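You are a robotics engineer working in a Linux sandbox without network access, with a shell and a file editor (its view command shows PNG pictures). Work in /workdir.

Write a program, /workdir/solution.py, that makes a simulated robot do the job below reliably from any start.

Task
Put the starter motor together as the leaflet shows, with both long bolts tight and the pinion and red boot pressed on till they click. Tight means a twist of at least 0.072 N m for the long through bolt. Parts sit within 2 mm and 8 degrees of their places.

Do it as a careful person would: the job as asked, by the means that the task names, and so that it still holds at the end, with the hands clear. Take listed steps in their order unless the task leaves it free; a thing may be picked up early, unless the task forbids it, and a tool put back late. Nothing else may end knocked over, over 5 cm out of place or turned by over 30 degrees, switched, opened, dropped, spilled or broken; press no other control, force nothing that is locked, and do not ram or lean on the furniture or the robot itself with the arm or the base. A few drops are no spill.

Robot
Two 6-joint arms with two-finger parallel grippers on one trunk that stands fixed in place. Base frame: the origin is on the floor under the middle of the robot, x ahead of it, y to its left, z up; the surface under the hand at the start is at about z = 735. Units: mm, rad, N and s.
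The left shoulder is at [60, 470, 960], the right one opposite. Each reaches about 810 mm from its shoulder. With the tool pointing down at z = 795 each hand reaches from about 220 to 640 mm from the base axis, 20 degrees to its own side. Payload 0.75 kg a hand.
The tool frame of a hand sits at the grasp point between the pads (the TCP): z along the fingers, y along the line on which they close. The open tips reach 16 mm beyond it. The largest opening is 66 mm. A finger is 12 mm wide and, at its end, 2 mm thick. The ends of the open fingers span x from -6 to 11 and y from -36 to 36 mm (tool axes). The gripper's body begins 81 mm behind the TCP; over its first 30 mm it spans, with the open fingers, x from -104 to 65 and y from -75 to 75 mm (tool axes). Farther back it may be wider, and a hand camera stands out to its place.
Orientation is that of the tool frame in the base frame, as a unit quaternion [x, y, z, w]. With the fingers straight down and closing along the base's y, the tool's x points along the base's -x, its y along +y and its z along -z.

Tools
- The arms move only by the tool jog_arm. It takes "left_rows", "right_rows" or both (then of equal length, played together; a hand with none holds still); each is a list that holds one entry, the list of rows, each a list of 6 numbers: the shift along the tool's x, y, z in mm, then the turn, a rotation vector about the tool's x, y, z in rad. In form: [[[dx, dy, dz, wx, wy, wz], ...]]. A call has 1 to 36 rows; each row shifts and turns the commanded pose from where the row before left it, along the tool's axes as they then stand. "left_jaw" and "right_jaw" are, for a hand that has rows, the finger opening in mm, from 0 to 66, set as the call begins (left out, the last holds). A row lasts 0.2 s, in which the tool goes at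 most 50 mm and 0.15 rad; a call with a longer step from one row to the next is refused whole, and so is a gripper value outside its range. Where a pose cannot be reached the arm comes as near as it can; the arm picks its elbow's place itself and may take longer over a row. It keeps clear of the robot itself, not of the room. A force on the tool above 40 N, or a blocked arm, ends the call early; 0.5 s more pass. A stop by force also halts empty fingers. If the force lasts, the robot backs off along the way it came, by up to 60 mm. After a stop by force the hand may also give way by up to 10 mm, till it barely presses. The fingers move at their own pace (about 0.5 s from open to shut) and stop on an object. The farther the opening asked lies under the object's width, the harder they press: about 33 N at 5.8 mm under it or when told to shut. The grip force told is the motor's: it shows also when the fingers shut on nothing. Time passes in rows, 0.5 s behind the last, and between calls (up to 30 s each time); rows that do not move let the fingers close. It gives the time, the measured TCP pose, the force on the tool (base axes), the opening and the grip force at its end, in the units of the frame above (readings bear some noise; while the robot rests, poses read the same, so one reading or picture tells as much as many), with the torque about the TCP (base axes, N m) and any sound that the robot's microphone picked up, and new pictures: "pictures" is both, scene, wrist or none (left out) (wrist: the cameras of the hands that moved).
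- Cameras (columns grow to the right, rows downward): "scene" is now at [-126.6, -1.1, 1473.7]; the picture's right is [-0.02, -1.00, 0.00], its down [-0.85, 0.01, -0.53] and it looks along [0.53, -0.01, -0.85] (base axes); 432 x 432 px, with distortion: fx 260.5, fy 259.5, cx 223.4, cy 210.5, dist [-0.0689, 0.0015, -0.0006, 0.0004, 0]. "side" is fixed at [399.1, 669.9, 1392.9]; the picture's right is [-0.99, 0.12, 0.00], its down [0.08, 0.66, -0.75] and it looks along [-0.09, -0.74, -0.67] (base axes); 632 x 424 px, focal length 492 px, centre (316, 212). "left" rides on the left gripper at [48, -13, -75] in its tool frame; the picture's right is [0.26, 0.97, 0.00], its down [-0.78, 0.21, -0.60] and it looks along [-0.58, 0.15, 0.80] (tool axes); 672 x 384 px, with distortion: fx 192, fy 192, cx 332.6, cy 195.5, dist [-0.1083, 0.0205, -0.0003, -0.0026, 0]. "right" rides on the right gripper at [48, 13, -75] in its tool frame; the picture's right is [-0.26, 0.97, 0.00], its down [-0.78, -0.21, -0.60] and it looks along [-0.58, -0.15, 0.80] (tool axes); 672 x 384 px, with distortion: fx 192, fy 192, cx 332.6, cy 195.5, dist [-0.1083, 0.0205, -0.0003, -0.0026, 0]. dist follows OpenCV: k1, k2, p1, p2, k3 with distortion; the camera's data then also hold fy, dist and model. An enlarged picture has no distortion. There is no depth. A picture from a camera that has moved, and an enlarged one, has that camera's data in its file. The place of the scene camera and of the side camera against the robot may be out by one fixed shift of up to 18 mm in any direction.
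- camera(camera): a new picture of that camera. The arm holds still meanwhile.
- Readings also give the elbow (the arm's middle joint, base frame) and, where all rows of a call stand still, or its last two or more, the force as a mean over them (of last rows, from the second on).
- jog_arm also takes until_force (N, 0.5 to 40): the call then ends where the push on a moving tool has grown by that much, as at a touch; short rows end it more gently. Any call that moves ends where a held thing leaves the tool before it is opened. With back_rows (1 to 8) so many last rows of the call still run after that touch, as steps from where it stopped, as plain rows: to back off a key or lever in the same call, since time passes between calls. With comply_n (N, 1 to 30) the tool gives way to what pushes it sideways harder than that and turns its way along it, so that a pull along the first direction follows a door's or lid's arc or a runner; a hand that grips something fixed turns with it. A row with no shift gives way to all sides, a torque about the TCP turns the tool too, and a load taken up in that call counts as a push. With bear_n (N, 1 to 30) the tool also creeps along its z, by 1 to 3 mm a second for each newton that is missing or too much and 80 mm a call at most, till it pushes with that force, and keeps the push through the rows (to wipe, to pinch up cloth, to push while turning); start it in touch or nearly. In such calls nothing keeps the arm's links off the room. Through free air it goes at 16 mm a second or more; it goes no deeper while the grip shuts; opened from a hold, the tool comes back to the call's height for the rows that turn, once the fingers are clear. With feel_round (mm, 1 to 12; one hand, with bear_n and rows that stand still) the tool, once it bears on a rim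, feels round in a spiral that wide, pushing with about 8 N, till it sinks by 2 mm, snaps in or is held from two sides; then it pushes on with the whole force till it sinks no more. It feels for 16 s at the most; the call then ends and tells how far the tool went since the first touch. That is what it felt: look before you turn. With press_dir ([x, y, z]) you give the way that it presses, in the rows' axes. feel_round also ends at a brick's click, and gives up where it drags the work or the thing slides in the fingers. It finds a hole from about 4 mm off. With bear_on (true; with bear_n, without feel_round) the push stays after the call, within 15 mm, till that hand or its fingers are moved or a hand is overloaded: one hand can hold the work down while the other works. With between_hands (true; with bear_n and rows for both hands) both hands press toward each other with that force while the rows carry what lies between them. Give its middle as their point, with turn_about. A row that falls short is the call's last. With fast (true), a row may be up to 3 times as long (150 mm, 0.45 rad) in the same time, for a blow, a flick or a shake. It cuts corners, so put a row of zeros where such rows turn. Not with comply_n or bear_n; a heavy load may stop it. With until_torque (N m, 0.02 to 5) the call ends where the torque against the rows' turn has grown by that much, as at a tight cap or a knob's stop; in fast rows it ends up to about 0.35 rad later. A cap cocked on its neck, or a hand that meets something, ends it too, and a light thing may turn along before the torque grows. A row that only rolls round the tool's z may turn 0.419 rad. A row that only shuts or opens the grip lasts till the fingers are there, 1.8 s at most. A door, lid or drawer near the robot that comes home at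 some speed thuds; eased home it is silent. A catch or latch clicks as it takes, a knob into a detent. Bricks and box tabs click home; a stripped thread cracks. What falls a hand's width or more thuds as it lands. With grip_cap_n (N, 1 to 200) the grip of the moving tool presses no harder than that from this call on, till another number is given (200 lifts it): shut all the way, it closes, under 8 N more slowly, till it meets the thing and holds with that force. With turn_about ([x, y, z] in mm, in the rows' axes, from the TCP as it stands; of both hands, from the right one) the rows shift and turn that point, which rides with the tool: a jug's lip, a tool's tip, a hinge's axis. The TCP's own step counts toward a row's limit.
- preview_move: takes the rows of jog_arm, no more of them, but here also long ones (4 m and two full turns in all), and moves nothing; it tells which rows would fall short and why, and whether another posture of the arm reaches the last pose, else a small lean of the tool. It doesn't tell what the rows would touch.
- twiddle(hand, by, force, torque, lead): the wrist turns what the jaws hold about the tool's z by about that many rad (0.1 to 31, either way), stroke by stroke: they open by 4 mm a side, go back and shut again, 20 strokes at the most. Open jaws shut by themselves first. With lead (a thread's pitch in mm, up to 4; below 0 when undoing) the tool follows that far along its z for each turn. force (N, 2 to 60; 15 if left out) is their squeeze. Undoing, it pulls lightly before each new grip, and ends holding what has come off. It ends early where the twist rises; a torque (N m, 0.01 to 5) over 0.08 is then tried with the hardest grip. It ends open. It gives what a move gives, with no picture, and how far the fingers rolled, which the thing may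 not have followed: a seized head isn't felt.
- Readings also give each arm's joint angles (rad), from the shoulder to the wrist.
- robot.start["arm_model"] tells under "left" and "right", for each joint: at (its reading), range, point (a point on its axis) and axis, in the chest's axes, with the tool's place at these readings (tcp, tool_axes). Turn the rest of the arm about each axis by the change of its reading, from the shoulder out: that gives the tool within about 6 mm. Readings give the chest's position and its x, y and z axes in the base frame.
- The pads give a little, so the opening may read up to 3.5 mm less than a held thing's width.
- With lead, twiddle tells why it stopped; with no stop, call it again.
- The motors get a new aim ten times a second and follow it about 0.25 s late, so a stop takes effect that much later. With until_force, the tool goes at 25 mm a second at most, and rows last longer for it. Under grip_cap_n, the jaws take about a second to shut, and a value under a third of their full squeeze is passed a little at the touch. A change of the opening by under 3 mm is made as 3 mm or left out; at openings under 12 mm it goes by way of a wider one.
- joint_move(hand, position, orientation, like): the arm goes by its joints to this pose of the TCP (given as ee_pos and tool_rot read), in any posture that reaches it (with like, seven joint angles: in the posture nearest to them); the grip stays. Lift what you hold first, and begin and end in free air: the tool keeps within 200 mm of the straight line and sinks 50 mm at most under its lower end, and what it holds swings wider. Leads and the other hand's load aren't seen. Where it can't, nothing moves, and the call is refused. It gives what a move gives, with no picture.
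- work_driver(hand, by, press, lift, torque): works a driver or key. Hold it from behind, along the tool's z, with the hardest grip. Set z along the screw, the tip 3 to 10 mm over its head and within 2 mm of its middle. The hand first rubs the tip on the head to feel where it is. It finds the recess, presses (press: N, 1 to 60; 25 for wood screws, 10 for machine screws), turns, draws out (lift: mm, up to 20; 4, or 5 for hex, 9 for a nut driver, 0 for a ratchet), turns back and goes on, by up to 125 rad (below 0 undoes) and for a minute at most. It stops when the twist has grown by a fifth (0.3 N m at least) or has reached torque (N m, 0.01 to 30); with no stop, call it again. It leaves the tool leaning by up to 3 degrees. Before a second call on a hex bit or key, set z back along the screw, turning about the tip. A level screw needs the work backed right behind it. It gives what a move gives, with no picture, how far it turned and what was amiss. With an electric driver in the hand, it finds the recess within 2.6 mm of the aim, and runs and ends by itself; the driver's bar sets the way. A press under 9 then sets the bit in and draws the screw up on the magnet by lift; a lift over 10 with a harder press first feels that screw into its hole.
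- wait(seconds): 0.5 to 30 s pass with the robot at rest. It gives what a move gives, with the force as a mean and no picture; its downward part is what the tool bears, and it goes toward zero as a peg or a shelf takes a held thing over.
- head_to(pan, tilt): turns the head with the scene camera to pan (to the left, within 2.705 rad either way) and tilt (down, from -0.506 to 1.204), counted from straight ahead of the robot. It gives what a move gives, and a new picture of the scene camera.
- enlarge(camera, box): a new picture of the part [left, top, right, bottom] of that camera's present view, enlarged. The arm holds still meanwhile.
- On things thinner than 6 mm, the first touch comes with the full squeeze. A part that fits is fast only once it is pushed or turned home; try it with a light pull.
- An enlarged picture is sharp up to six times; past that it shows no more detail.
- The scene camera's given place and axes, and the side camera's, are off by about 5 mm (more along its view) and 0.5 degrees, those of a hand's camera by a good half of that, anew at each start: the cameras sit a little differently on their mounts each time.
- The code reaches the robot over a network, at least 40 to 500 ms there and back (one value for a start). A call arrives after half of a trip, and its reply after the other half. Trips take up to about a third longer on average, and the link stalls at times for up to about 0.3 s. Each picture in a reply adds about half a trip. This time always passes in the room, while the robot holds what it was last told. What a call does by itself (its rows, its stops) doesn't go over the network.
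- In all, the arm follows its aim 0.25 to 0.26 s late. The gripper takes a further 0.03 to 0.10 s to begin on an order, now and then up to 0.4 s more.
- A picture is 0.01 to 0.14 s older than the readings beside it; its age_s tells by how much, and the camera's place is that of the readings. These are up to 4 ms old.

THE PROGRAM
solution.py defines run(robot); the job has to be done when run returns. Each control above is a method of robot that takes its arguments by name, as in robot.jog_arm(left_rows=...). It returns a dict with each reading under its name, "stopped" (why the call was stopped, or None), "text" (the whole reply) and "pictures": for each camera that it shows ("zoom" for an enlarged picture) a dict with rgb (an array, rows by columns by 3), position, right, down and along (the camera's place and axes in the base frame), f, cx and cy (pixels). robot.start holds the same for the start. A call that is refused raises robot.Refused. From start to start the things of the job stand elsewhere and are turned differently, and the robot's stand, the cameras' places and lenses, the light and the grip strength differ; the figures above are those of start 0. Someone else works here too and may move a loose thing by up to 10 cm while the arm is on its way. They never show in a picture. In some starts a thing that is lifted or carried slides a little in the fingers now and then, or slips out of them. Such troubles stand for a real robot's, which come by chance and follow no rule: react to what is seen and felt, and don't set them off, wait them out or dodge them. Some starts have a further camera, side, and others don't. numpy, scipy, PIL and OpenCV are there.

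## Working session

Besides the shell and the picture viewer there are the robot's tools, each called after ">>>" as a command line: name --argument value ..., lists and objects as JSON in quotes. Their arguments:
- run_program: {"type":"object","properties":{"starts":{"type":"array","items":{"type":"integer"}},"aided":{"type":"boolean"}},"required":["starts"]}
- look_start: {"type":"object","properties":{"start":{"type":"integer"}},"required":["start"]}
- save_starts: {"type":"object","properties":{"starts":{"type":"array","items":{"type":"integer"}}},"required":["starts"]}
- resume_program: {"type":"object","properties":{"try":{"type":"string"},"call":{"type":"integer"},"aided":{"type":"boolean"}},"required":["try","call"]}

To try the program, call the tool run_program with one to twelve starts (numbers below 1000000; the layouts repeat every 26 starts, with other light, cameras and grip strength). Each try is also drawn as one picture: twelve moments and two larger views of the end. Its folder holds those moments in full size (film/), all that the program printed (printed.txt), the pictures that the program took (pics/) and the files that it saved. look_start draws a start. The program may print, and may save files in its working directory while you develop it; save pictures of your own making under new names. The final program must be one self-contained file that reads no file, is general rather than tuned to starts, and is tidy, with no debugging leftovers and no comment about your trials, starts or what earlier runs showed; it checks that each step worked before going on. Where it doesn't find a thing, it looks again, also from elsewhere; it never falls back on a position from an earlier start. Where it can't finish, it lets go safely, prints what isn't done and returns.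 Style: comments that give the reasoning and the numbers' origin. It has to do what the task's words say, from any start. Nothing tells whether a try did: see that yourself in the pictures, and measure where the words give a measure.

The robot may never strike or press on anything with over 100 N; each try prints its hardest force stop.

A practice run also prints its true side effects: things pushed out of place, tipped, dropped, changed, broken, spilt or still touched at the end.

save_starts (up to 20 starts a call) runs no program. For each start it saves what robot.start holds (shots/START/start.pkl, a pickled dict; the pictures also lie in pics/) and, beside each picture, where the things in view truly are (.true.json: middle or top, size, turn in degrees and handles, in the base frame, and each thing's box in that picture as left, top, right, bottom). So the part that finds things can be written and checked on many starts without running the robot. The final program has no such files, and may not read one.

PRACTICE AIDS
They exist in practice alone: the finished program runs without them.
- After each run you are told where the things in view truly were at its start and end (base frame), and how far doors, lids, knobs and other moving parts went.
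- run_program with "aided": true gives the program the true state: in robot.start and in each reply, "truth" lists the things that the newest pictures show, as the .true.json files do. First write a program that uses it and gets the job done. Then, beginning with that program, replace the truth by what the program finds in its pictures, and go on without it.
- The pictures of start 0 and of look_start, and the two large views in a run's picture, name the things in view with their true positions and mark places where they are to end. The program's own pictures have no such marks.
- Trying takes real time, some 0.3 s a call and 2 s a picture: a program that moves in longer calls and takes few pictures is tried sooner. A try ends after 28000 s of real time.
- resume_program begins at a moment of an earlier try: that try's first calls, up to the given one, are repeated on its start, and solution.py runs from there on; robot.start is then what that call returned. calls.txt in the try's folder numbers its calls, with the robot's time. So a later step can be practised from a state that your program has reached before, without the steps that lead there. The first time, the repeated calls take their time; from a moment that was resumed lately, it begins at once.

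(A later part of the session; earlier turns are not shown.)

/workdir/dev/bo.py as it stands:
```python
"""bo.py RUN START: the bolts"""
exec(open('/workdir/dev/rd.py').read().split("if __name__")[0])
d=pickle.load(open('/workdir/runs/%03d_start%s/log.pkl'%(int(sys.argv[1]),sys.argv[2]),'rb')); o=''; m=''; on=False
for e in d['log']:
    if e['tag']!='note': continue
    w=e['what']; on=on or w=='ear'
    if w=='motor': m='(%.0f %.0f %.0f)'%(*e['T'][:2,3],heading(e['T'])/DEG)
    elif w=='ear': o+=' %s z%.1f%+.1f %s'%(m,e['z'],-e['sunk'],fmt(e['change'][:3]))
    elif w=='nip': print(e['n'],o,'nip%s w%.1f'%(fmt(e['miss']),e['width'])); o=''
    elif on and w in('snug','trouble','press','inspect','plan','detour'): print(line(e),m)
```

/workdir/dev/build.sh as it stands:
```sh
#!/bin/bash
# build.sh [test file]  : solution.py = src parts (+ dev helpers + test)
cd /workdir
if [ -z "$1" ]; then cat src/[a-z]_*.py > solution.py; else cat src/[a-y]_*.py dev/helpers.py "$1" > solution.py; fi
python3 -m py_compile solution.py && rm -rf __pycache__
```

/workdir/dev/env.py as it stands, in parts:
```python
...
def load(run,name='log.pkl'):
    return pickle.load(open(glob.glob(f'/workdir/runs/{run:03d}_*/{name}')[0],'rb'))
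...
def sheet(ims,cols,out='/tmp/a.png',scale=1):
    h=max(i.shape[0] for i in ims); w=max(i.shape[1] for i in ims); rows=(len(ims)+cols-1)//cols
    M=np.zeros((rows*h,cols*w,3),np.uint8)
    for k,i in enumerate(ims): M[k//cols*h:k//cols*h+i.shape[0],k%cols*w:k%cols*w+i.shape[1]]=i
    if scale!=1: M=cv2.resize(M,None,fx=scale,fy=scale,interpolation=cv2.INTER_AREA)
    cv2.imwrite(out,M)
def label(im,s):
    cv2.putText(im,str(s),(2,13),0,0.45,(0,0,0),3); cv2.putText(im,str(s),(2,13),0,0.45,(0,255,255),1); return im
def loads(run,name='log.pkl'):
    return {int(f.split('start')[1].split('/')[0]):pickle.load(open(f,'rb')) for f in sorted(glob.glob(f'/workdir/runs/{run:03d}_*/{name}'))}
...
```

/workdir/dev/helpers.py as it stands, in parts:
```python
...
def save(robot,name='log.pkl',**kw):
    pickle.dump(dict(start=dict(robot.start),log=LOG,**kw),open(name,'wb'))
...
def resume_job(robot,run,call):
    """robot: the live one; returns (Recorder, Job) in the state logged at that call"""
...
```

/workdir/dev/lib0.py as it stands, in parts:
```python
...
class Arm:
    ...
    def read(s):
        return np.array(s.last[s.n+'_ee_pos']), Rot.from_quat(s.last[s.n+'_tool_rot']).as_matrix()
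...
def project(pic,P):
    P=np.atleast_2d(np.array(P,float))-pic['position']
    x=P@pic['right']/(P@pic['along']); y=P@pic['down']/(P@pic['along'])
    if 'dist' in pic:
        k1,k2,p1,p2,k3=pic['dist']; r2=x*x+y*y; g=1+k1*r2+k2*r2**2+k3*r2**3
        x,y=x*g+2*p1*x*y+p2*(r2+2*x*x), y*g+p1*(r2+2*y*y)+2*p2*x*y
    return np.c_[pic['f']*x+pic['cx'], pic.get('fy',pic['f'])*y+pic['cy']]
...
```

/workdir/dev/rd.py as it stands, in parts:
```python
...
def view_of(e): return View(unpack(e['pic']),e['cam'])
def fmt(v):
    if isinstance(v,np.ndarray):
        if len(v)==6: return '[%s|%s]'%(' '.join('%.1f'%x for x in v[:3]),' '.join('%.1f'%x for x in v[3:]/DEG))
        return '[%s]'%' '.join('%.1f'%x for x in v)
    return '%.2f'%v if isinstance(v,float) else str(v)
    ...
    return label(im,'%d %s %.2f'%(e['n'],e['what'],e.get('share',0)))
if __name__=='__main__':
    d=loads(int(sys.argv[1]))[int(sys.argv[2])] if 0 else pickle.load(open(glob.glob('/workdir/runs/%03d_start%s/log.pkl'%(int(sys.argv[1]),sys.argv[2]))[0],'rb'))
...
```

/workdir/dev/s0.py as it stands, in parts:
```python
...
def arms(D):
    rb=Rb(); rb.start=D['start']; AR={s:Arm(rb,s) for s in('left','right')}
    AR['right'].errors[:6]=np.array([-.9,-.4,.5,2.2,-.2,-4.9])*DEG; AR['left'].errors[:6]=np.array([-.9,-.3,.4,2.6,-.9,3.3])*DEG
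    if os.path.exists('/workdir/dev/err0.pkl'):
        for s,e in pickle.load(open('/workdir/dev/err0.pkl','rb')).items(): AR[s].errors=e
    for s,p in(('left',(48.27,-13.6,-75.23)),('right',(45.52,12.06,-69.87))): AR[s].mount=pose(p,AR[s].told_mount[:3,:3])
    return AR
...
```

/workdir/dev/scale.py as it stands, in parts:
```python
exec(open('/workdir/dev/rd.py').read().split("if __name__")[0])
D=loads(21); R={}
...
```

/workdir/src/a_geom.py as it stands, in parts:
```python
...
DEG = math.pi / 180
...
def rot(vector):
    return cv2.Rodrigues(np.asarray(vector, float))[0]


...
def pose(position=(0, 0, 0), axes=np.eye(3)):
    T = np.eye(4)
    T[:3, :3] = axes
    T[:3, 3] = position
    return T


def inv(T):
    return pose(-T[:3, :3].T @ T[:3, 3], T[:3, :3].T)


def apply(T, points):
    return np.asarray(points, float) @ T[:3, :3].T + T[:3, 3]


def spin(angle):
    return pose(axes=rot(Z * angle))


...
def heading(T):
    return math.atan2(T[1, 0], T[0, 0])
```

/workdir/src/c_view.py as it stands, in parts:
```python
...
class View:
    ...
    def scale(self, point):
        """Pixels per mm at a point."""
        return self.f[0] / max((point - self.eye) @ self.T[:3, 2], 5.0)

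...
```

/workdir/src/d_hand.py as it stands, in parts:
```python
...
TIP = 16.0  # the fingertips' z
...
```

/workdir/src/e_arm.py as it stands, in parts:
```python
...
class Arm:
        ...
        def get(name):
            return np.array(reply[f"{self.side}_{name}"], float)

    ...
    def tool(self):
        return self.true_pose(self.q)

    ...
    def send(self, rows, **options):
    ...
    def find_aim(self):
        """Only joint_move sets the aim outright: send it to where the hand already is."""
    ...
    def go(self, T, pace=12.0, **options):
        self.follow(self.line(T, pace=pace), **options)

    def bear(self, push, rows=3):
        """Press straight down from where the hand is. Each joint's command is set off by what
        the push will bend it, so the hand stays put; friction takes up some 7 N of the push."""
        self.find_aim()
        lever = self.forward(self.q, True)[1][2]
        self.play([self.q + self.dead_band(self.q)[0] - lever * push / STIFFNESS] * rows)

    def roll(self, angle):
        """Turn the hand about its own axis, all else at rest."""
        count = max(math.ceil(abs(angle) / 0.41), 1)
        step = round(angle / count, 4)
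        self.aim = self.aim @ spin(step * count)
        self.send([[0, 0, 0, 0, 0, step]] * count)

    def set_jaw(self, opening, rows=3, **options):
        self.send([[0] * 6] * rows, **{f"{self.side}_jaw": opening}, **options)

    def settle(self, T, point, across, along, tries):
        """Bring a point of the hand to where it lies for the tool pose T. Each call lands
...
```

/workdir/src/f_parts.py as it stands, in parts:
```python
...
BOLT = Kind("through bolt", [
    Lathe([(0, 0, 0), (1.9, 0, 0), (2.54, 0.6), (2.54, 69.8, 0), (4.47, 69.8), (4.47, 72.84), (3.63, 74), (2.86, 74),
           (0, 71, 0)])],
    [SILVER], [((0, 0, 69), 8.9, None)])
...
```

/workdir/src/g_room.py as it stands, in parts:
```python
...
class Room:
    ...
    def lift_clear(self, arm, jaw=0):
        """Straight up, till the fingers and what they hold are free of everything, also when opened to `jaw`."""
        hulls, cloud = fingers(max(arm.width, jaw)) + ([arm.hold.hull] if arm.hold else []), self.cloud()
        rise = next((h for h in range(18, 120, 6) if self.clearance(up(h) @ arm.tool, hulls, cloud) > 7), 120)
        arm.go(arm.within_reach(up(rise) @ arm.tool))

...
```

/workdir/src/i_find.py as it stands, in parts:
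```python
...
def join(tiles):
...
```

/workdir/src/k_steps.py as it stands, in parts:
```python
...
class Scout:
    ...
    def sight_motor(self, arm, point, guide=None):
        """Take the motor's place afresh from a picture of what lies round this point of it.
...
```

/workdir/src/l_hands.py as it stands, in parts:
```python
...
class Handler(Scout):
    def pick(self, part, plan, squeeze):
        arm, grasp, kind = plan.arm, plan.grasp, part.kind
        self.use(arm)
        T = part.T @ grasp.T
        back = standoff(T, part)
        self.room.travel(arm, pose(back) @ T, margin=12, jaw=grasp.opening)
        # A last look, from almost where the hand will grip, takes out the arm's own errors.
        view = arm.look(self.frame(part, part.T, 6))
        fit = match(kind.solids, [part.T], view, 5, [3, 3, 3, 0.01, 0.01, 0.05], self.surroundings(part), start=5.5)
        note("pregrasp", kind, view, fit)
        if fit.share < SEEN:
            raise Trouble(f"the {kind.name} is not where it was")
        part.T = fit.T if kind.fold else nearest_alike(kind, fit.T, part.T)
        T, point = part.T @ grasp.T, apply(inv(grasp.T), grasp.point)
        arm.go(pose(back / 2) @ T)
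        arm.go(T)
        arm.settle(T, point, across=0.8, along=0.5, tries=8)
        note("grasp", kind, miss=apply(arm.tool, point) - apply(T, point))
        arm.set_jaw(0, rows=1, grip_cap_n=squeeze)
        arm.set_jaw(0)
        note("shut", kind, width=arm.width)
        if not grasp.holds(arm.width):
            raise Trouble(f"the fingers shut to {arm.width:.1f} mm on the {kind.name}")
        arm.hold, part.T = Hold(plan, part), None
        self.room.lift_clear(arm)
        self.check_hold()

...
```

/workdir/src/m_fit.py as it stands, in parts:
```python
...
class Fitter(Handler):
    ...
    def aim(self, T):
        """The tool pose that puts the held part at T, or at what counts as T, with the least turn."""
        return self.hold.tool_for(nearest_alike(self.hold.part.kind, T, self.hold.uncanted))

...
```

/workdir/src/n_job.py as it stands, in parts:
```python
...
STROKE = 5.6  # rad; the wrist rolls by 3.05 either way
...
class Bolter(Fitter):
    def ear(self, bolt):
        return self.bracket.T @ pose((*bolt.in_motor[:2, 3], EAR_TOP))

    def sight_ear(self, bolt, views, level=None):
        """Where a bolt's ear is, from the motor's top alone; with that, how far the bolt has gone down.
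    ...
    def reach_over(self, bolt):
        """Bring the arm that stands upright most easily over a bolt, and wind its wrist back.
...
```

```bash
cd /workdir; cat > dev/br.py <<'E'
"""br.py RUN [starts]: one line per part (bolt turning left out)"""
exec(open('/workdir/dev/rd.py').read().split("if __name__")[0])
D=loads(int(sys.argv[1])); want=[int(a) for a in sys.argv[2:]]
for s,d in D.items():
    if want and s not in want: continue
    print('== start',s); out=''; seen=set()
    for e in d['log']:
        if e['tag']=='call' and 'heard' in e['reply']: out+=' <%s>'%e['reply']['heard']
        if e['tag']!='note': continue
        w=e['what']
        if w in('plan','detour'): print(out[:420]); out='%d %s%s %s%d/%.0f'%(e['n'],'*' if w=='detour' else '',e['kind'].split()[-1][:4],e['arm'][0],e['lean'],e['cost'])
        elif w in('locate','pregrasp') and e['share']<.45: out+=' %s%.2f'%(w[:3],e['share'])
        elif w=='hold' and (e['share']<.40 or np.abs(e['change'][:3]).max()>3 or np.abs(e['change'][3:]).max()>6*DEG): out+=' H%d%s%.2f'%(e['n'],fmt(e['change']),e['share'])
        elif w=='motor' and e['share']<.38: out+=' M%d:%.2f'%(e['n'],e['share'])
        elif w=='settled': out+=' |'; k=len(out)
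        elif w=='lower': out=out[:k]+'%.0f'%e['h']
        elif w=='inspect' and (e['share']<.42 or abs(e['off'][2])>1): out+=' =>%.1f %.2f'%(e['off'][2],e['share'])
        elif w=='trouble': out+=' {%d %s}'%(e['n'],e['why'].replace('the ','').replace('stopped in row','')[:62])
        elif w=='press': out+=' p%.0f'%e['F'][2]
        elif w=='centre': out+=' centre'
        elif w=='snug': out+=' snug%d/%d'%(len(e['twists'].split()),e['push'])
    print(out[:420])
E
python3 dev/br.py 47
```

```text
== start 16

61 bear l0/1 |1
89 hold l0/0 |-0
119 brus l6/1 |0
151 brus l24/14 |-0
181 arma l12/0 |-0
213 ring l0/1 |
246 hous l6/0 |-1
282 shim l18/1 |-0
320 cove r18/3 |1
352 bolt r12/1 |1
388 bolt r24/3 |1 snug15/14 snug25/14 {655 left arm stopped:  1 (left hand): held thing left tool; comman} snug44/14 snug34/19 snug24/14 snug37/14 snug42/14 snug37/14 {1087 left arm stopped:  1 (left hand): held thing left tool; comman} {1153 left arm stopped:  1 (left hand): held thing left tool; comman} {1226 left arm stopped:  1 (left hand): held thing left tool; comman} {1295 left arm stopped:  1 (left hand): hel
== start 26

61 brac r12/0
88 bear l18/2 |2
115 hold l18/2 |6 |1
152 brus l24/6 |6 |7 |7 |3
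221 brus r18/2 |7 |1
264 arma l18/1 H282[0.7 0.0 3.4|0.0 0.3 0.0]0.52 |13 |13 |0
317 ring l0/1 H328[0.8 -1.3 -3.1|0.8 -0.7 -0.1]0.62 | =>1.5 0.34 =>4.6 0.33 {438 seal ring is not to be found} {518 seal ring is not to be found} {598 seal ring is not to be found} {678 seal ring is not to be found} {758 seal ring is not to be found} {838 seal ring is not to be found} {918 seal ring is not to be found}
== start 27

59 bear r0/1 |0
88 hold r12/1 |6 |1
129 brus r24/6 |1
166 brus r6/0 |1
199 arma l36/9 |-0
232 ring l24/6 H245[-3.2 0.3 -1.3|7.3 12.1 3.3]0.66 |
276 hous r30/8 |4 |0
321 shim r0/0 |-1
355 cove r0/0 |1
389 bolt r0/0 |-0
429 bolt r0/0 |0 snug10/14 snug25/14 {685 right arm stopped:  1 (right hand): held thing left tool; comm} {711 right arm stopped:  1 (right hand): held thing left tool; comm} {735 right arm stopped:  1 (right hand): held thing left tool; comm} {761 right arm stopped:  1 (right hand): held thing left tool; comm} {785 right arm stopped:  1 (right hand): held thing left tool; comm} {809 right arm stopped:  1 (right hand
== start 29

59 bear r6/1 |0
87 hold r18/3 |6 |0
126 brus l30/13 |1 =>4.7 0.56
160 brus r6/1 |1
193 arma l36/7 |5 H219[-3.1 0.2 2.9|-0.1 -0.9 -0.3]0.45 |-0 =>3.4 0.48
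240 ring l6/2 H250[-0.5 -1.0 -3.1|-0.3 -0.3 -0.1]0.57 | =>0.7 0.35 =>0.5 0.35 centre
297 hous l42/10 {305 fingers shut to 0.0 mm on housing}
309 hous l45/11 pre0.28 {311 housing is not where it was}
315 hous l45/11 pre0.29 {317 housing is not where it was}
321 hous l45/11 pre0.29 {323 housing is not where it was}
327 hous l45/11 pre0.29 {329 housing is not where it was}
333 hous l45/11 pre0.26 {335 housing is not where it was}
339 hous l45/11 pre0.29 {341 housing is not where it was}
== start 32

61 brac l18/1
86 bear l12/1 |0
116 hold l6/1 |1
146 brus l12/3 |0
178 brus r30/10 |6 |9 |7 |6 |1
248 arma l12/0 |12 |12 |-0
293 ring l0/1 |
335 hous l18/1 |-2
370 shim l30/5 |0
412 cove r30/6 |1
450 bolt r24/2 |64 |1
504 bolt r30/9 H513[-3.8 -1.5 2.0|0.6 -2.0 -0.8]0.67 |2 snug6/14 snug28/19 snug27/19 snug26/19
846 pini r36/11 |1
877 pini l7/1 p15 p18 <snap> p22
900 boot r51/15 |12 |10 H934[0.4 -0.1 -2.3|0.1 13.1 -0.5]0.60 | {941 right arm stopped: out of reach} M947:0.38 {947 boot sits badly in fingers}
963 boot r51/15 |2 =>2.0 0.56
996 boot l11/4 p14 p19 p24 p29 p30 p33 <snap> p35
== start 39

59 bear r12/1 |0
86 hold r30/6 |-0
121 *brus l18/16
142 brus r12/1 |-0
173 brus r6/0 pre0.01 {175 brush is not where it was} loc0.11
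190 brus r12/1 |7 |0
231 arma r36/9 |-1
266 ring l30/15 H277[0.0 1.0 -2.3|-2.6 -1.8 3.0]0.38 H281[1.2 -2.2 -2.1|0.3 1.0 -0.7]0.39 | =>3.2 0.62 =>2.9 0.64 centre
326 hous r42/15 |-1
363 shim r6/1 |-0
398 cove r12/1 |0
436 bolt r6/0 |-0
475 bolt r18/1 |0 snug24/14 snug24/14 snug11/19 snug25/14
776 pini r6/1 |1 =>1.1 0.62
802 pini r7/1 <snap> p14
817 *boot r78/18
837 boot r51/17 |14 |14 |14 |14 |15 |13 |14 |13 |12 |14 {944 boot does not go in} |13 |14 |14 |13 |14 |14 |13 |4 =>2.7 0.56
1024 boot r17/6 p10 p16 p23 p26 p29 p33 {1038 right arm stopped:  3 (right hand): force on tool passed its l}
1041 boot r17/6 p10 p15 p24 p27 p29 p31 p35 {1060 right arm stopped:  3 (right hand): force on tool passed its l}
1063 boot r17/6 p9 p14 p23 p30 p31 p32 p35 {1081 right arm stopped:  3 (right hand): force on tool passed its l}
1084 boot r17/6 p11 p16 p24 p28 p30 p32 p34 {1103 right arm stopped:  3 (right hand): force on tool passed its l}
1106 boot r17/6 p13 p15 p23 p27 p30 p34 p36 <snap> {1127 right arm stopped:  3 (right hand): force on tool passed its l}
```

```bash
cd /workdir; for s in 26 27 32 39 16; do echo $s $(ls runs/047_start$s/pics | grep -c png); done; python3 dev/bo.py 47 27 | cut -c1-190 | head -24; python3 - <<'E'
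import pickle
d=pickle.load(open('/workdir/runs/047_start27/log.pkl','rb'))
for e in d['log']:
    if e['tag']=='call' and 676<=e['n']<=686: r=e['reply']; print(e['n'],e['args'],r['right_ee_pos'],r['right_grip_width'],r['right_grip_force'],r['right_contact_force'],r['right_wrist_torque'][2],r['right_joint angles'][-1])
E
```

```text
26 548
27 207
32 247
39 276
16 392
479  (375 -131 -2) z10.0+0.1 [0.1 -0.1 0.2] (375 -131 -2) z10.1+0.4 [0.2 0.0 -0.1] nip[-0.2 -0.3 0.1] w7.8
491  (377 -133 -1) z9.5+0.9 [0.5 0.1 -0.3] nip[0.5 -0.3 -0.1] w7.8
506  (381 -134 2) z9.2-0.0 [0.1 0.1 0.0] nip[0.1 -0.1 0.3] w7.8
515  (384 -136 5) z8.5-0.1 [0.1 0.1 0.0] nip[-0.7 0.2 -0.2] w7.9
524  (384 -137 5) z7.7-0.1 [0.1 0.1 0.1] nip[-0.4 -0.3 0.3] w7.9
534  (385 -138 5) z7.0+0.1 [0.1 0.0 -0.1] nip[-0.4 -0.3 -0.1] w7.8
544  (386 -139 5) z6.3+0.3 [0.2 0.0 -0.3] nip[0.4 0.5 -0.5] w6.6
556  (386 -140 5) z6.4+0.4 [0.2 0.1 -0.4] nip[-0.5 -0.2 -0.4] w7.8
571  (388 -139 8) z10.0+0.2 [-0.3 -0.3 -0.4] (388 -139 8) z10.2+0.1 [-0.2 -0.1 -0.1] nip[-0.1 -0.0 0.4] w7.8
580  (387 -141 4) z9.5+0.1 [-0.3 -0.2 0.0] nip[0.3 -0.3 0.2] w7.8
588  (386 -141 0) z8.8+0.0 [-0.2 -0.1 -0.1] nip[0.2 -0.1 0.3] w7.7
598  (384 -142 -4) z8.1-1.6 [1.9 -0.0 -0.0] nip[-0.2 -0.5 -0.2] w7.8
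608  (385 -141 -8) z6.8+1.0 [-0.2 -0.0 0.1] nip[-0.0 -0.6 0.5] w7.8
615  (384 -143 -12) z6.5+0.1 [0.3 0.1 0.1] nip[-0.1 0.1 0.4] w7.9
628 1091s snug bolt z=5.83 push=14 F=[4.8 3.1 10.3] twists=4 1 3 4 1 4 4 -2 -1 3 (386 -142 -16)
637  (384 -143 -16) z5.8+0.0 [-0.6 -0.0 0.1] nip[0.0 0.0 0.0] w7.9
665 1134s snug bolt z=5.20 push=14 F=[0.7 0.1 12.4] twists=0 -2 1 0 -3 -4 3 -2 0 -3 -3 3 -1 -2 -1 4 -1 0 1 7 1 2 8 8 10 (384 -142 -17)
676  (384 -142 -17) z5.2+0.4 [-0.1 0.0 -0.0] nip[0.1 -0.2 -0.4] w7.1
685 1161s trouble  why=the right arm stopped: stopped in row 1 (right hand): the held thing left the tool; the commanded pose is now the measured one (385 -142 -18)
703  (384 -140 -16) z5.2+0.7 [-0.2 -0.2 -0.0] (384 -140 -16) z5.9+0.1 [-0.1 -0.0 -0.0] nip[0.4 0.2 0.1] w7.3
711 1200s trouble  why=the right arm stopped: stopped in row 1 (right hand): the held thing left the tool; the commanded pose is now the measured one (384 -141 -16)
728  (384 -138 -13) z5.8+0.0 [0.4 -0.1 -0.4] (384 -138 -13) z5.8+0.1 [-0.2 -0.0 0.0] nip[0.4 -0.5 -0.5] w7.1
735 1237s trouble  why=the right arm stopped: stopped in row 1 (right hand): the held thing left the tool; the commanded pose is now the measured one (384 -138 -13)
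754  (383 -136 -9) z5.8+0.1 [-0.0 -0.3 0.3] (383 -137 -9) z5.9+0.1 [-0.0 -0.0 -0.1] nip[0.1 -0.0 0.4] w7.7
676 {'right_jaw': 0, 'grip_cap_n': 200} [390.0, -113.5, 837.6] 7.1 32.9 [2.4, 1.3, 0.1] -0.01 -2.827
677 {} [390.1, -113.6, 837.8] 7.1 33.4 [0.5, -0.6, 10.0] 0.01 -2.827
678 {} [390.2, -113.8, 837.6] 7.4 33.2 [1.0, 0.9, 9.4] 0.06 -2.717
679 {} [390.3, -113.9, 837.5] 7.3 32.9 [0.8, -0.7, 9.4] 0.07 -2.601
681 {} [390.5, -114.1, 837.5] 7.1 32.6 [1.8, -0.3, 11.0] 0.02 -2.48
682 {} [391.2, -115.0, 837.6] 6.6 33.2 [2.0, -1.4, 8.2] 0.04 -2.231
683 {} [392.2, -115.9, 837.3] 5.5 32.8 [1.7, -1.5, 10.7] -0.04 -1.976
684 {} [392.4, -116.7, 837.8] 3.6 33.0 [0.9, -2.6, 8.1] 0.02 -1.733
685 {} [391.7, -117.4, 836.7] 0.0 25.8 [-1.7, -0.8, 3.5] -0.03 -1.477
686 {'right_jaw': 8.0, 'grip_cap_n': 200} [391.8, -117.4, 836.8] 8.0 0.1 [0.1, 1.2, -0.2] 0.0 -1.477
```

```bash
cd /workdir; cat > /tmp/q.py <<'E'
exec(open('/workdir/dev/rd.py').read().split("if __name__")[0])
d=pickle.load(open('/workdir/runs/047_start27/log.pkl','rb')); ims=[]
for e in d['log']:
    if e.get('what')=='motor' and e['n'] in (641,664,680,707,732,758):
        v=view_of(e); c=v.project(apply(e['tool'],[1,0,16])).astype(int); r=int(13*v.scale(apply(e['tool'],[1,0,16])))
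        im=cv2.resize(v.rgb[max(c[1]-r,0):c[1]+r,c[0]-r:c[0]+r],(420,420),interpolation=cv2.INTER_CUBIC)
        im=(255*(im/255.)**.6).astype(np.uint8); ims.append(label(im,str(e['n'])))
print(len(ims),[e['n'] for e in d['log'] if e.get('what')=='motor' and 630<e['n']<790]); sheet(ims,3)
E
rm -f /tmp/a.png; python3 /tmp/q.py
```

```text
6 [632, 641, 664, 669, 680, 690, 698, 707, 716, 724, 732, 740, 748, 758, 766, 774, 783]
```

View /tmp/a.png

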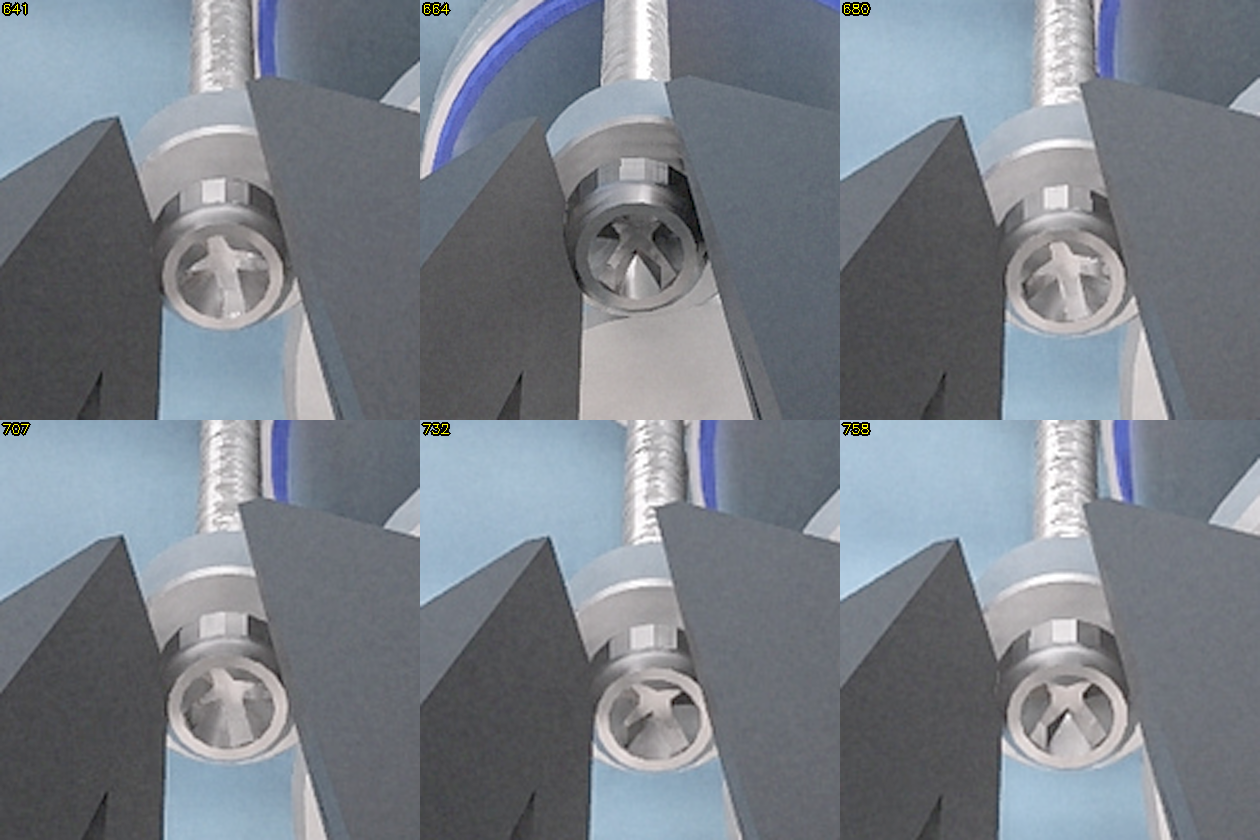

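```bash
cd /workdir; cat > dev/x1.py <<'E'
def run(robot):
    robot,job=resume_job(robot,'047_start27',665)
    try:
        arm=job.arms[1]; bolt=[p for p in job.fitted if p.kind is BOLT][1]
        arm.bear(0); arm.set_jaw(16,rows=1); job.room.lift_clear(arm)
        arm,axes,level=job.reach_over(bolt); print('level',level-job.bracket.T[2,3])
        def grip(x,h):
            view=job.sight_motor(arm,job.ear(bolt)[:3,3])
            T=pose(job.sight_ear(bolt,[view],level),axes)@pose((-x,0,-TIP-h))
            arm.settle(T,Z*TIP,across=0.45,along=0.35,tries=16)
            p=apply(inv(T),apply(arm.tool,Z*TIP))-Z*TIP
            arm.set_jaw(0,rows=1,grip_cap_n=200); arm.set_jaw(0,rows=2)
            return 'x%.1f h%.1f w%.1f'%(x-p[0],h-p[2],arm.width)
        for h in (2.4,1.4,0.4):
            for x in (3.5,2,0.7,-0.5):
                print(grip(x,h),end=' | '); arm.set_jaw(16,rows=1)
            print()
        for x,h in ((3.5,.8),(2.2,.8),(1.2,.8),(2.2,1.8)):
            s=grip(x,h); arm.bear(14); z=arm.tool[2,3]; t=[]; y=heading(job.bracket.T)
            for k in range(14):
                arm.roll(.12); t.append('%d'%round(arm.twist*100))
                if arm.width<6.8: break
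            print(s,' '.join(t),'w%.1f dz%.1f'%(arm.width,arm.tool[2,3]-z),arm.force,end=' '); job.sight_motor(arm,job.ear(bolt)[:3,3]); print('yaw %.1f'%((heading(job.bracket.T)-y)/DEG))
            arm.bear(0); arm.set_jaw(16,rows=1); arm.roll(-STROKE/2-arm.rolled)
    except Exception as e: print(traceback.format_exc()[-700:])
    save(robot)
E
dev/build.sh dev/x1.py
```

```text
(no output)
```

>>> resume_program --try "047_start27" --call 665

```text
start 27: the program ran to its end; ended at 1426 s after 220 calls; force stops 0; side effects: st cover is still touched; picture: runs/048_start27/film.png
truly, at the start (base frame, mm): starter end bracket middle [362.0, -130.0, 756.0], turned -90.0 degrees; ball bearing middle [305.0, -30.0, 756.0], turned -90.0 degrees; brown brush holder middle [305.0, 45.0, 758.0], turned -90.0 degrees; carbon brush middle [440.0, -104.0, 751.0], turned 103.0 degrees; carbon brush middle [348.0, 59.0, 751.0], turned -168.0 degrees; starter armature middle [453.0, 163.0, 795.0], turned 9.0 degrees; red seal ring middle [305.0, 125.0, 754.0], turned -90.0 degrees; black magnet housing middle [434.0, 62.0, 773.0], turned 50.0 degrees; brass shim middle [305.0, -225.0, 754.0], turned -90.0 degrees; starter nose cover middle [334.0, -319.0, 756.0], turned 142.0 degrees; long through bolt middle [435.0, -335.0, 782.0], turned -90.0 degrees; long through bolt middle [435.0, -385.0, 782.0], turned -90.0 degrees; steel pinion middle [414.0, -205.0, 751.0], turned -99.0 degrees; red terminal boot middle [454.0, -285.0, 752.0], turned 146.0 degrees; starter parts board middle [335.0, -130.0, 765.0], turned -90.0 degrees; green cross screwdriver middle [230.0, -280.0, 760.0], turned -90.0 degrees
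truly, at the end (base frame, mm): starter end bracket middle [371.0, -144.0, 756.0], turned -105.0 degrees; ball bearing middle [369.0, -144.0, 756.0], turned -120.0 degrees; brown brush holder middle [369.0, -144.0, 763.0], turned -105.0 degrees; carbon brush middle [373.0, -129.0, 766.0], turned 75.0 degrees; carbon brush middle [366.0, -158.0, 766.0], turned 75.0 degrees; starter armature middle [369.0, -143.0, 798.0], turned -73.0 degrees; red seal ring middle [369.0, -143.0, 757.0], turned 59.0 degrees; black magnet housing middle [369.0, -144.0, 787.0], turned 80.0 degrees; brass shim middle [369.0, -143.0, 813.0], turned -88.0 degrees; starter nose cover middle [369.0, -144.0, 822.0], turned 76.0 degrees; long through bolt middle [378.0, -111.0, 788.0], turned -109.0 degrees; long through bolt middle [361.0, -176.0, 788.0], turned -46.0 degrees; steel pinion middle [414.0, -205.0, 751.0], turned -99.0 degrees; red terminal boot middle [453.0, -284.0, 753.0], turned 137.0 degrees; starter parts board middle [335.0, -130.0, 765.0], turned -90.0 degrees; green cross screwdriver middle [230.0, -280.0, 760.0], turned -90.0 degrees
level 74.56181010534488
x3.0 h1.9 w7.4 | x2.2 h2.1 w7.4 | x0.3 h2.6 w7.1 | x-1.0 h2.6 w0.0 | 
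x3.6 h1.3 w7.9 | x1.5 h1.4 w7.7 | x0.9 h1.3 w7.3 | x-0.7 h1.8 w7.3 | 
x3.2 h1.4 w7.7 | x2.5 h0.8 w7.9 | x0.4 h0.8 w7.6 | x-0.8 h0.8 w7.3 | 
x3.3 h1.0 w7.9 6 6 -1 4 2 9 6 9 9 2 4 5 6 6 w7.8 dz-0.2 [-1.1 -2.  11.6] yaw -0.4
x1.9 h1.0 w7.7 6 6 10 10 12 9 4 6 8 1 6 4 5 4 w7.8 dz-0.2 [ 0.8 -2.1 17. ] yaw -2.9
Traceback (most recent call last):
  File "solution.py", line 2418, in run
    arm.roll(.12); t.append('%d'%round(arm.twist*100))
    ~~~~~~~~^^^^^
  File "solution.py", line 780, in roll
    self.send([[0, 0, 0, 0, 0, step]] * count)
    ~~~~~~~~~^^^^^^^^^^^^^^^^^^^^^^^^^^^^^^^^^
  File "solution.py", line 709, in send
    raise Trouble(f"the {self.side} arm stopped: {self.reply['stopped'] or 'out of reach'}")
<run_path>.Trouble: the right arm stopped: stopped in row 1 (right hand): the held thing left the tool; the commanded pose is now the measured one
```

```bash
cd /workdir; rm -f /tmp/a.png; python3 dev/rd.py 47 29 293-312 locate,pregrasp | cut -c1-200
```

```text
293 576s motor brack [-0.1 0.0 -0.2|0.0 0.0 0.0] 0.54
294 576s inspect ring [-0.0 -0.1 0.3|0.4 -0.1 -0.0] free=[-0.0 -0.1 0.3|0.4 -0.1 0.3] free_share=0.65 0.65
294 576s begin  task=8
297 588s locate housi 0.52
297 588s plan housi cost=10.10 arm=left lean=42
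299 597s pregrasp housi 0.51
303 605s grasp housi [0.0 -0.1 -0.3]
305 608s shut housi width=0.00
305 608s trouble  why=the fingers shut to 0.0 mm on the housing
309 620s locate housi 0.51
309 620s plan housi cost=11.31 arm=left lean=45
311 628s pregrasp housi 0.28
311 628s trouble  why=the housing is not where it was
```

View /tmp/a.png

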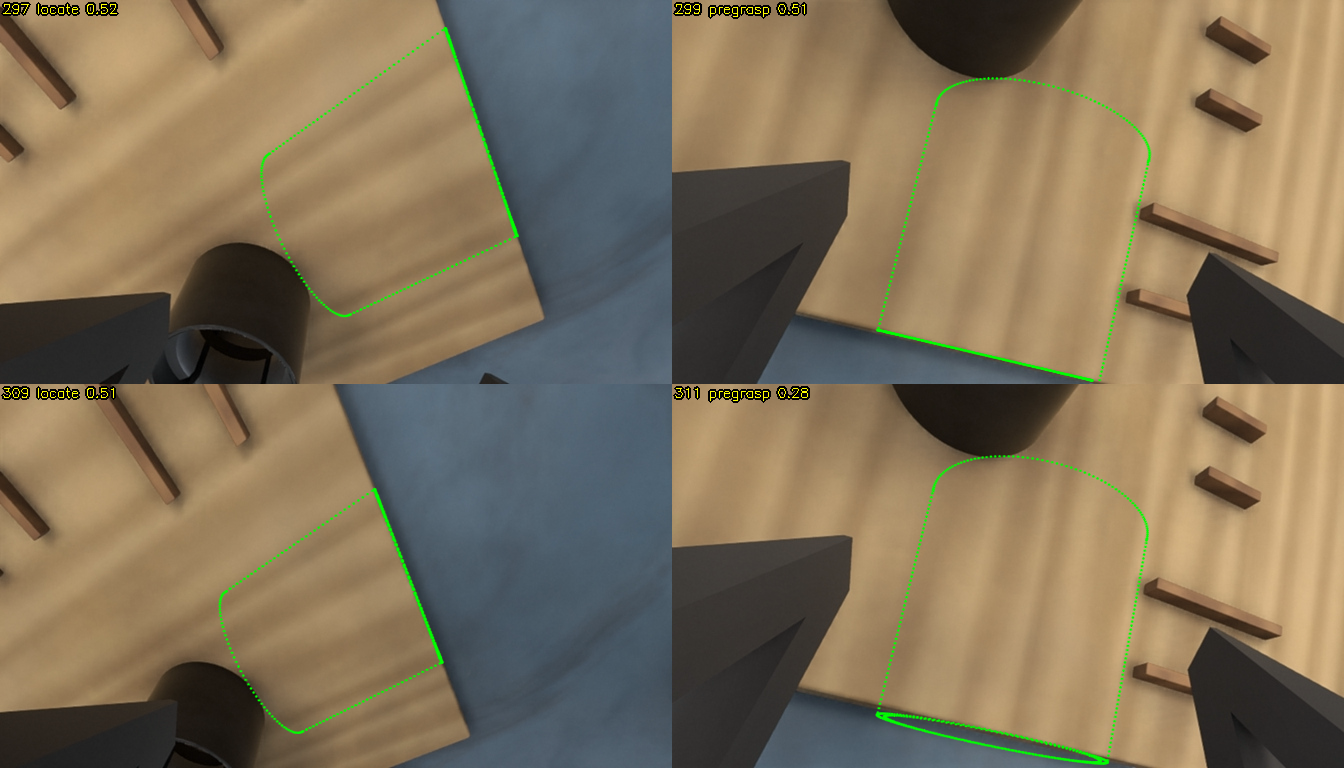

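```bash
cd /workdir; grep -l until_torque runs/0[34]*/calls.txt; python3 - <<'E'
import pickle,glob
for f in sorted(glob.glob('/workdir/runs/0[34]*/log.pkl')):
    try: d=pickle.load(open(f,'rb'))
    except Exception as e: continue
    L=[e for e in d['log'] if e['tag']=='call' and 'until_torque' in e['args']]
    if L:
        print(f,len(L))
        for e in L[:14]:
            r=e['reply']; s='right' if 'right_grip_width' in r and r['right_grip_width']<20 else 'left'
            print(' ',e['n'],e['args'],r[s+'_joint angles'][-1],r[s+'_wrist_torque'][2],r[s+'_grip_width'],(r['stopped'] or '')[:130])
E
grep -h until_torque runs/0[34]*/calls.txt | cut -c1-200 | sed -n '1p;2p;20p;$p'
```

```text
/workdir/runs/034_start2/log.pkl 11
  447 {'until_torque': 0.08} 2.412 0.02 8.0 
  452 {'until_torque': 0.08} 2.405 0.02 8.0 
  457 {'until_torque': 0.08} 2.409 0.02 8.0 
  463 {'until_torque': 0.08} 2.416 -0.01 8.0 
  468 {'until_torque': 0.08} 2.41 0.0 0.3 
  473 {'until_torque': 0.08} 2.41 0.0 0.0 
  479 {'until_torque': 0.08} 2.41 0.04 8.0 
  484 {'until_torque': 0.08} 2.41 0.02 7.7 
  489 {'until_torque': 0.08} 2.409 0.01 8.0 
  495 {'until_torque': 0.08} 2.412 0.1 7.7 
  500 {'until_torque': 0.08} -1.354 -0.03 0.0 stopped in row 3 (right hand): the held thing left the tool; the commanded pose is now the measured one
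/workdir/runs/036_start2/log.pkl 6
  462 {'until_torque': 0.05} 2.817 0.0 7.7 
  477 {'until_torque': 0.05} 2.812 0.06 7.3 
  487 {'until_torque': 0.05} 2.808 0.0 7.3 
  502 {'until_torque': 0.05} 2.817 0.01 7.7 
  513 {'until_torque': 0.05} 2.815 0.02 7.7 
  528 {'until_torque': 0.05} -2.793 0.03 7.3 
/workdir/runs/037_start2/log.pkl 5
  530 {'until_torque': 0.2} -2.796 0.01 7.3 
  541 {'until_torque': 0.2} -2.805 0.06 7.3 
  553 {'until_torque': 0.2} -2.796 -0.01 7.3 
  562 {'until_torque': 0.2} -2.815 -0.01 7.3 
  571 {'until_torque': 0.2} -2.806 0.02 7.3 
/workdir/runs/039_start2/log.pkl 7
  612 {'until_torque': 0.04} -2.473 -0.06 7.3 stopped in row 14 (left hand): the torque grew by the amount asked; the commanded pose is now the measured one
  621 {'until_torque': 0.06} 2.517 -0.02 7.3 stopped in row 3 (left hand): the torque grew by the amount asked; the commanded pose is now the measured one
  626 {'until_torque': 0.08} 1.96 -0.09 7.3 stopped in row 3 (left hand): the torque grew by the amount asked; the commanded pose is now the measured one
  631 {'until_torque': 0.1} 1.625 -0.08 7.3 stopped in row 3 (left hand): the torque grew by the amount asked; the commanded pose is now the measured one
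  636 {'until_torque': 0.12} 1.171 -0.06 7.3 stopped in row 3 (left hand): the torque grew by the amount asked; the commanded pose is now the measured one
  641 {'until_torque': 0.12} -0.003 0.11 7.3 
  645 {'until_torque': 0.15} -1.187 0.11 7.3 
```

```bash
cd /workdir; cat > dev/x1.py <<'E'
def run(robot):
    robot,job=resume_job(robot,'047_start27',665)
    try:
        arm=job.arms[1]; bolt=[p for p in job.fitted if p.kind is BOLT][1]
        arm.bear(0); arm.set_jaw(16,rows=1); job.room.lift_clear(arm)
        def turn(step,n,thr):
            a=arm.rolled; arm.aim=arm.aim@spin(step*n)
            try: arm.send([[0,0,0,0,0,step]]*n,**({'until_torque':thr} if thr else {})); s='-'
            except Trouble as t: s='row'+str(t).split('row')[1][:3] if 'torque' in str(t) else 'LOST'
            return '%s@%s %s d%.2f t%d'%(thr,step,s,arm.rolled-a,round(100*arm.twist))
        arm.roll(-2.5-arm.rolled)
        for step,thr in ((.1,.02),(.1,.035),(.3,.03),(.3,.05)):
            print('air',turn(step,4,thr),end=' | '); arm.find_aim(); arm.roll(-2.5-arm.rolled)
        print()
        arm,axes,level=job.reach_over(bolt); print('level',level-job.bracket.T[2,3])
        def theta():
            r=robot._r.camera(camera=arm.side); tr=r['truth']; tr=tr['things'] if isinstance(tr,dict) else tr
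            b=min((t for t in tr if 'bolt' in t['name']),key=lambda t:np.linalg.norm(np.array(t['centre'])-bolt.centre)); m=[t for t in tr if 'cover' in t['name']][0]
            return 'th%.0f m%.0f w%.1f z%.1f'%((m['yaw']-b['yaw'])%360,m['yaw'],arm.width,arm.tool[2,3]-level-TIP)
        def grip(x,h,roll=0):
            view=job.sight_motor(arm,job.ear(bolt)[:3,3])
            T=pose(job.sight_ear(bolt,[view],level),axes@rot(Z*roll))@pose((-x,0,-TIP-h))
            arm.roll(roll-STROKE/2-arm.rolled)
            arm.settle(T,Z*TIP,across=0.6,along=0.4,tries=12)
            arm.set_jaw(0,rows=1,grip_cap_n=200); arm.bear(14); print('GRIP',x,h,theta())
        def release():
            arm.set_jaw(16,rows=1); arm.go(pose([*arm.tool[:2,3],level+TIP+1.5],arm.tool[:3,:3]))
        grip(2,.8,2.6); print(turn(-.2,12,None),theta()); release()
        grip(2.5,.8)
        for thr in (.03,.05,.07):
            print(turn(.08,22,thr),theta()); arm.bear(14)
        release(); grip(2.5,.8)
        for thr in (.09,.11,.13):
            print(turn(.08,10,thr),theta()); arm.bear(14)
        release(); grip(3.5,.8)
        for step,n,thr in ((.1,6,None),(.3,2,None),(.3,3,.11)):
            print(turn(step,n,thr),theta()); arm.bear(14)
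        release(); grip(3.5,.8); arm.bear(22)
        for step,n,thr in ((.1,6,None),(.4,2,None)):
            print(turn(step,n,thr),theta())
    except Exception as e: print(traceback.format_exc()[-700:])
    save(robot)
E
dev/build.sh dev/x1.py
```

```text
(no output)
```

>>> resume_program --try "047_start27" --call 665 --aided true

```text
start 27: the program ran to its end; ended at 1254 s after 82 calls; force stops 0; side effects: none; picture: runs/049_start27/film.png
truly, at the start (base frame, mm): starter end bracket middle [362.0, -130.0, 756.0], turned -90.0 degrees; ball bearing middle [305.0, -30.0, 756.0], turned -90.0 degrees; brown brush holder middle [305.0, 45.0, 758.0], turned -90.0 degrees; carbon brush middle [440.0, -104.0, 751.0], turned 103.0 degrees; carbon brush middle [348.0, 59.0, 751.0], turned -168.0 degrees; starter armature middle [453.0, 163.0, 795.0], turned 9.0 degrees; red seal ring middle [305.0, 125.0, 754.0], turned -90.0 degrees; black magnet housing middle [434.0, 62.0, 773.0], turned 50.0 degrees; brass shim middle [305.0, -225.0, 754.0], turned -90.0 degrees; starter nose cover middle [334.0, -319.0, 756.0], turned 142.0 degrees; long through bolt middle [435.0, -335.0, 782.0], turned -90.0 degrees; long through bolt middle [435.0, -385.0, 782.0], turned -90.0 degrees; steel pinion middle [414.0, -205.0, 751.0], turned -99.0 degrees; red terminal boot middle [454.0, -285.0, 752.0], turned 146.0 degrees; starter parts board middle [335.0, -130.0, 765.0], turned -90.0 degrees; green cross screwdriver middle [230.0, -280.0, 760.0], turned -90.0 degrees
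truly, at the end (base frame, mm): starter end bracket middle [366.0, -143.0, 756.0], turned -96.0 degrees; starter armature middle [365.0, -143.0, 798.0], turned -67.0 degrees; red seal ring middle [364.0, -143.0, 757.0], turned 68.0 degrees; black magnet housing middle [364.0, -143.0, 787.0], turned 89.0 degrees; brass shim middle [365.0, -143.0, 813.0], turned -90.0 degrees; starter nose cover middle [364.0, -144.0, 822.0], turned 84.0 degrees; long through bolt middle [368.0, -109.0, 788.0], turned -60.0 degrees; steel pinion middle [414.0, -205.0, 751.0], turned -99.0 degrees; red terminal boot middle [453.0, -284.0, 753.0], turned 137.0 degrees; starter parts board middle [335.0, -130.0, 765.0], turned -90.0 degrees; green cross screwdriver middle [230.0, -280.0, 760.0], turned -90.0 degrees; starter leaflet middle [643.0, -96.0, 868.0], turned -97.0 degrees; orange work shirt middle [539.0, 395.0, 781.0], its own corners (two of the hem, then the upper outer ends) [[499.0, 435.0, 737.0], [433.0, 361.0, 737.0], [555.0, 335.0, 736.0], [463.0, 502.0, 736.0]], the middle of its top edge [540.0, 397.0, 737.0], 12% lying open
air 0.02@0.1 - d0.38 t-1 | air 0.035@0.1 - d0.39 t-2 | air 0.03@0.3 - d1.17 t-5 | air 0.05@0.3 - d1.19 t-2 | 
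level 74.68960144467655
GRIP 2 0.8 th143 m71 w7.9 z0.9
None@-0.2 - d-2.40 t-4 th11 m71 w7.9 z0.5
GRIP 2.5 0.8 th11 m71 w7.7 z0.8
0.03@0.08 - d1.74 t0 th111 m71 w7.7 z0.6
0.05@0.08 row 4  d0.25 t-6 th126 m71 w7.7 z0.4
0.07@0.08 row 3  d0.08 t-12 th130 m71 w7.7 z0.5
GRIP 2.5 0.8 th130 m72 w7.9 z0.6
0.09@0.08 - d0.79 t3 th143 m72 w7.8 z0.5
0.11@0.08 LOST d0.68 t-3 th144 m73 w0.0 z0.4
0.13@0.08 - d0.79 t2 th144 m73 w0.0 z0.9
 run
    release(); grip(3.5,.8)
               ~~~~^^^^^^^^
  File "solution.py", line 2422, in grip
    arm.set_jaw(0,rows=1,grip_cap_n=200); arm.bear(14); print('GRIP',x,h,theta())
    ~~~~~~~~~~~^^^^^^^^^^^^^^^^^^^^^^^^^
  File "solution.py", line 783, in set_jaw
    self.send([[0] * 6] * rows, **{f"{self.side}_jaw": opening}, **options)
    ~~~~~~~~~^^^^^^^^^^^^^^^^^^^^^^^^^^^^^^^^^^^^^^^^^^^^^^^^^^^^^^^^^^^^^^
  File "solution.py", line 709, in send
    raise Trouble(f"the {self.side} arm stopped: {self.reply['stopped'] or 'out of reach'}")
<run_path>.Trouble: the right arm stopped: stopped in row 1 (right hand): the held thing left the tool; the commanded pose is now the measured one
```

```bash
cd /workdir; python3 - <<'E'
s=open('dev/x1.py').read()
a=s.index("        arm.roll(-2.5-arm.rolled)\n"); b=s.index("        arm,axes,level")
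s=s[:a]+s[b:]
a=s.index("        grip(2,.8,2.6)"); b=s.index("    except Exception")
s=s[:a]+'''        def ramp(step,rows,n,still=3):
            out=[]; a=arm.rolled
            for k in range(n):
                arm.aim=arm.aim@spin(step*rows); arm.send([[0,0,0,0,0,step]]*rows+[[0]*6]*still)
                out.append('%d/%d'%(round(100*(arm.twist+.02)),round(1000*(arm.rolled-a))))
            print(step,rows,' '.join(out))
        ramp(.004,1,6)
        grip(3.5,.8); ramp(.004,1,14); print(theta()); ramp(0,1,4); ramp(.004,4,8,0); print(theta()); ramp(0,1,3); ramp(.015,4,6,0); print(theta())
        print([l for l in arm.reply['text'].split('\\n') if 'torque' in l]); ramp(0,4,1,0); print([l for l in arm.reply['text'].split('\\n') if 'mean' in l])
        release(); grip(3.5,.8,2)
        for k in range(7):
            ramp(-.03,3,1,0) if k else 0; ramp(-.004,4,2,0); print(theta())
'''+s[b:]
open('dev/x1.py','w').write(s)
E
dev/build.sh dev/x1.py
```

```text
(no output)
```

>>> resume_program --try "047_start27" --call 665 --aided true

```text
start 27: the program ran to its end; ended at 1269 s after 103 calls; force stops 0; side effects: st cover is still touched; st bolt0 is still touched; picture: runs/050_start27/film.png
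truly, at the start (base frame, mm): starter end bracket middle [362.0, -130.0, 756.0], turned -90.0 degrees; ball bearing middle [305.0, -30.0, 756.0], turned -90.0 degrees; brown brush holder middle [305.0, 45.0, 758.0], turned -90.0 degrees; carbon brush middle [440.0, -104.0, 751.0], turned 103.0 degrees; carbon brush middle [348.0, 59.0, 751.0], turned -168.0 degrees; starter armature middle [453.0, 163.0, 795.0], turned 9.0 degrees; red seal ring middle [305.0, 125.0, 754.0], turned -90.0 degrees; black magnet housing middle [434.0, 62.0, 773.0], turned 50.0 degrees; brass shim middle [305.0, -225.0, 754.0], turned -90.0 degrees; starter nose cover middle [334.0, -319.0, 756.0], turned 142.0 degrees; long through bolt middle [435.0, -335.0, 782.0], turned -90.0 degrees; long through bolt middle [435.0, -385.0, 782.0], turned -90.0 degrees; steel pinion middle [414.0, -205.0, 751.0], turned -99.0 degrees; red terminal boot middle [454.0, -285.0, 752.0], turned 146.0 degrees; starter parts board middle [335.0, -130.0, 765.0], turned -90.0 degrees; green cross screwdriver middle [230.0, -280.0, 760.0], turned -90.0 degrees
truly, at the end (base frame, mm): starter end bracket middle [376.0, -143.0, 757.0], turned -108.0 degrees; starter armature middle [374.0, -142.0, 798.0], turned -78.0 degrees; red seal ring middle [374.0, -142.0, 757.0], turned 56.0 degrees; black magnet housing middle [374.0, -142.0, 787.0], turned 77.0 degrees; starter nose cover middle [374.0, -142.0, 822.0], turned 72.0 degrees; long through bolt middle [384.0, -110.0, 788.0], turned -63.0 degrees; long through bolt middle [363.0, -175.0, 788.0], turned -50.0 degrees; steel pinion middle [414.0, -205.0, 751.0], turned -99.0 degrees; red terminal boot middle [453.0, -284.0, 753.0], turned 137.0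 degrees; starter parts board middle [335.0, -130.0, 765.0], turned -90.0 degrees; green cross screwdriver middle [230.0, -280.0, 760.0], turned -90.0 degrees; starter leaflet middle [643.0, -96.0, 868.0], turned -97.0 degrees; orange work shirt middle [539.0, 395.0, 781.0], its own corners (two of the hem, then the upper outer ends) [[499.0, 435.0, 737.0], [433.0, 361.0, 737.0], [555.0, 335.0, 736.0], [463.0, 502.0, 736.0]], the middle of its top edge [540.0, 397.0, 737.0], 12% lying open
level 74.51726217093767
0.004 1 -2/4 -4/4 0/8 0/8 0/15 -2/24
GRIP 3.5 0.8 th143 m72 w7.7 z1.2
0.004 1 1/0 2/0 5/3 2/5 3/8 5/11 4/23 4/22 4/26 5/26 3/29 0/41 3/41 4/42
th145 m72 w7.7 z1.2
0 1 -2/1 2/1 4/1 1/1
0.004 4 5/23 6/35 2/49 2/63 3/85 5/97 4/114 6/128
th152 m72 w7.8 z1.1
0 1 1/0 4/0 6/0
0.015 4 2/63 9/123 6/182 10/238 13/298 8/363
th173 m73 w7.8 z1.1
['left_wrist_torque: [0.01, -0.01, 0.02]', 'right_wrist_torque: [0.14, -0.11, 0.09]']
0 4 3/3
['left_mean force: [-0.21, 0.02, 0.01]', 'right_mean force: [-1.19, -1.59, 8.56]']
GRIP 3.5 0.8 th173 m73 w7.8 z1.2
-0.004 4 -7/-6 -7/-28
th172 m73 w7.8 z1.2
-0.03 3 -10/-83
-0.004 4 -8/-20 -5/-35
th169 m73 w7.8 z1.1
-0.03 3 -13/-86
-0.004 4 -6/-23 -4/-42
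th161 m72 w7.8 z1.2
-0.03 3 -11/-87
-0.004 4 -9/-12 -7/-32
th154 m72 w7.8 z1.2
-0.03 3 -7/-97
-0.004 4 -7/-17 -11/-32
th147 m72 w7.8 z1.2
-0.03 3 -7/-87
-0.004 4 -6/-17 -9/-31
th141 m72 w7.8 z1.2
-0.03 3 -6/-91
-0.004 4 -7/-17 -11/-30
th135 m72 w7.8 z1.1
```

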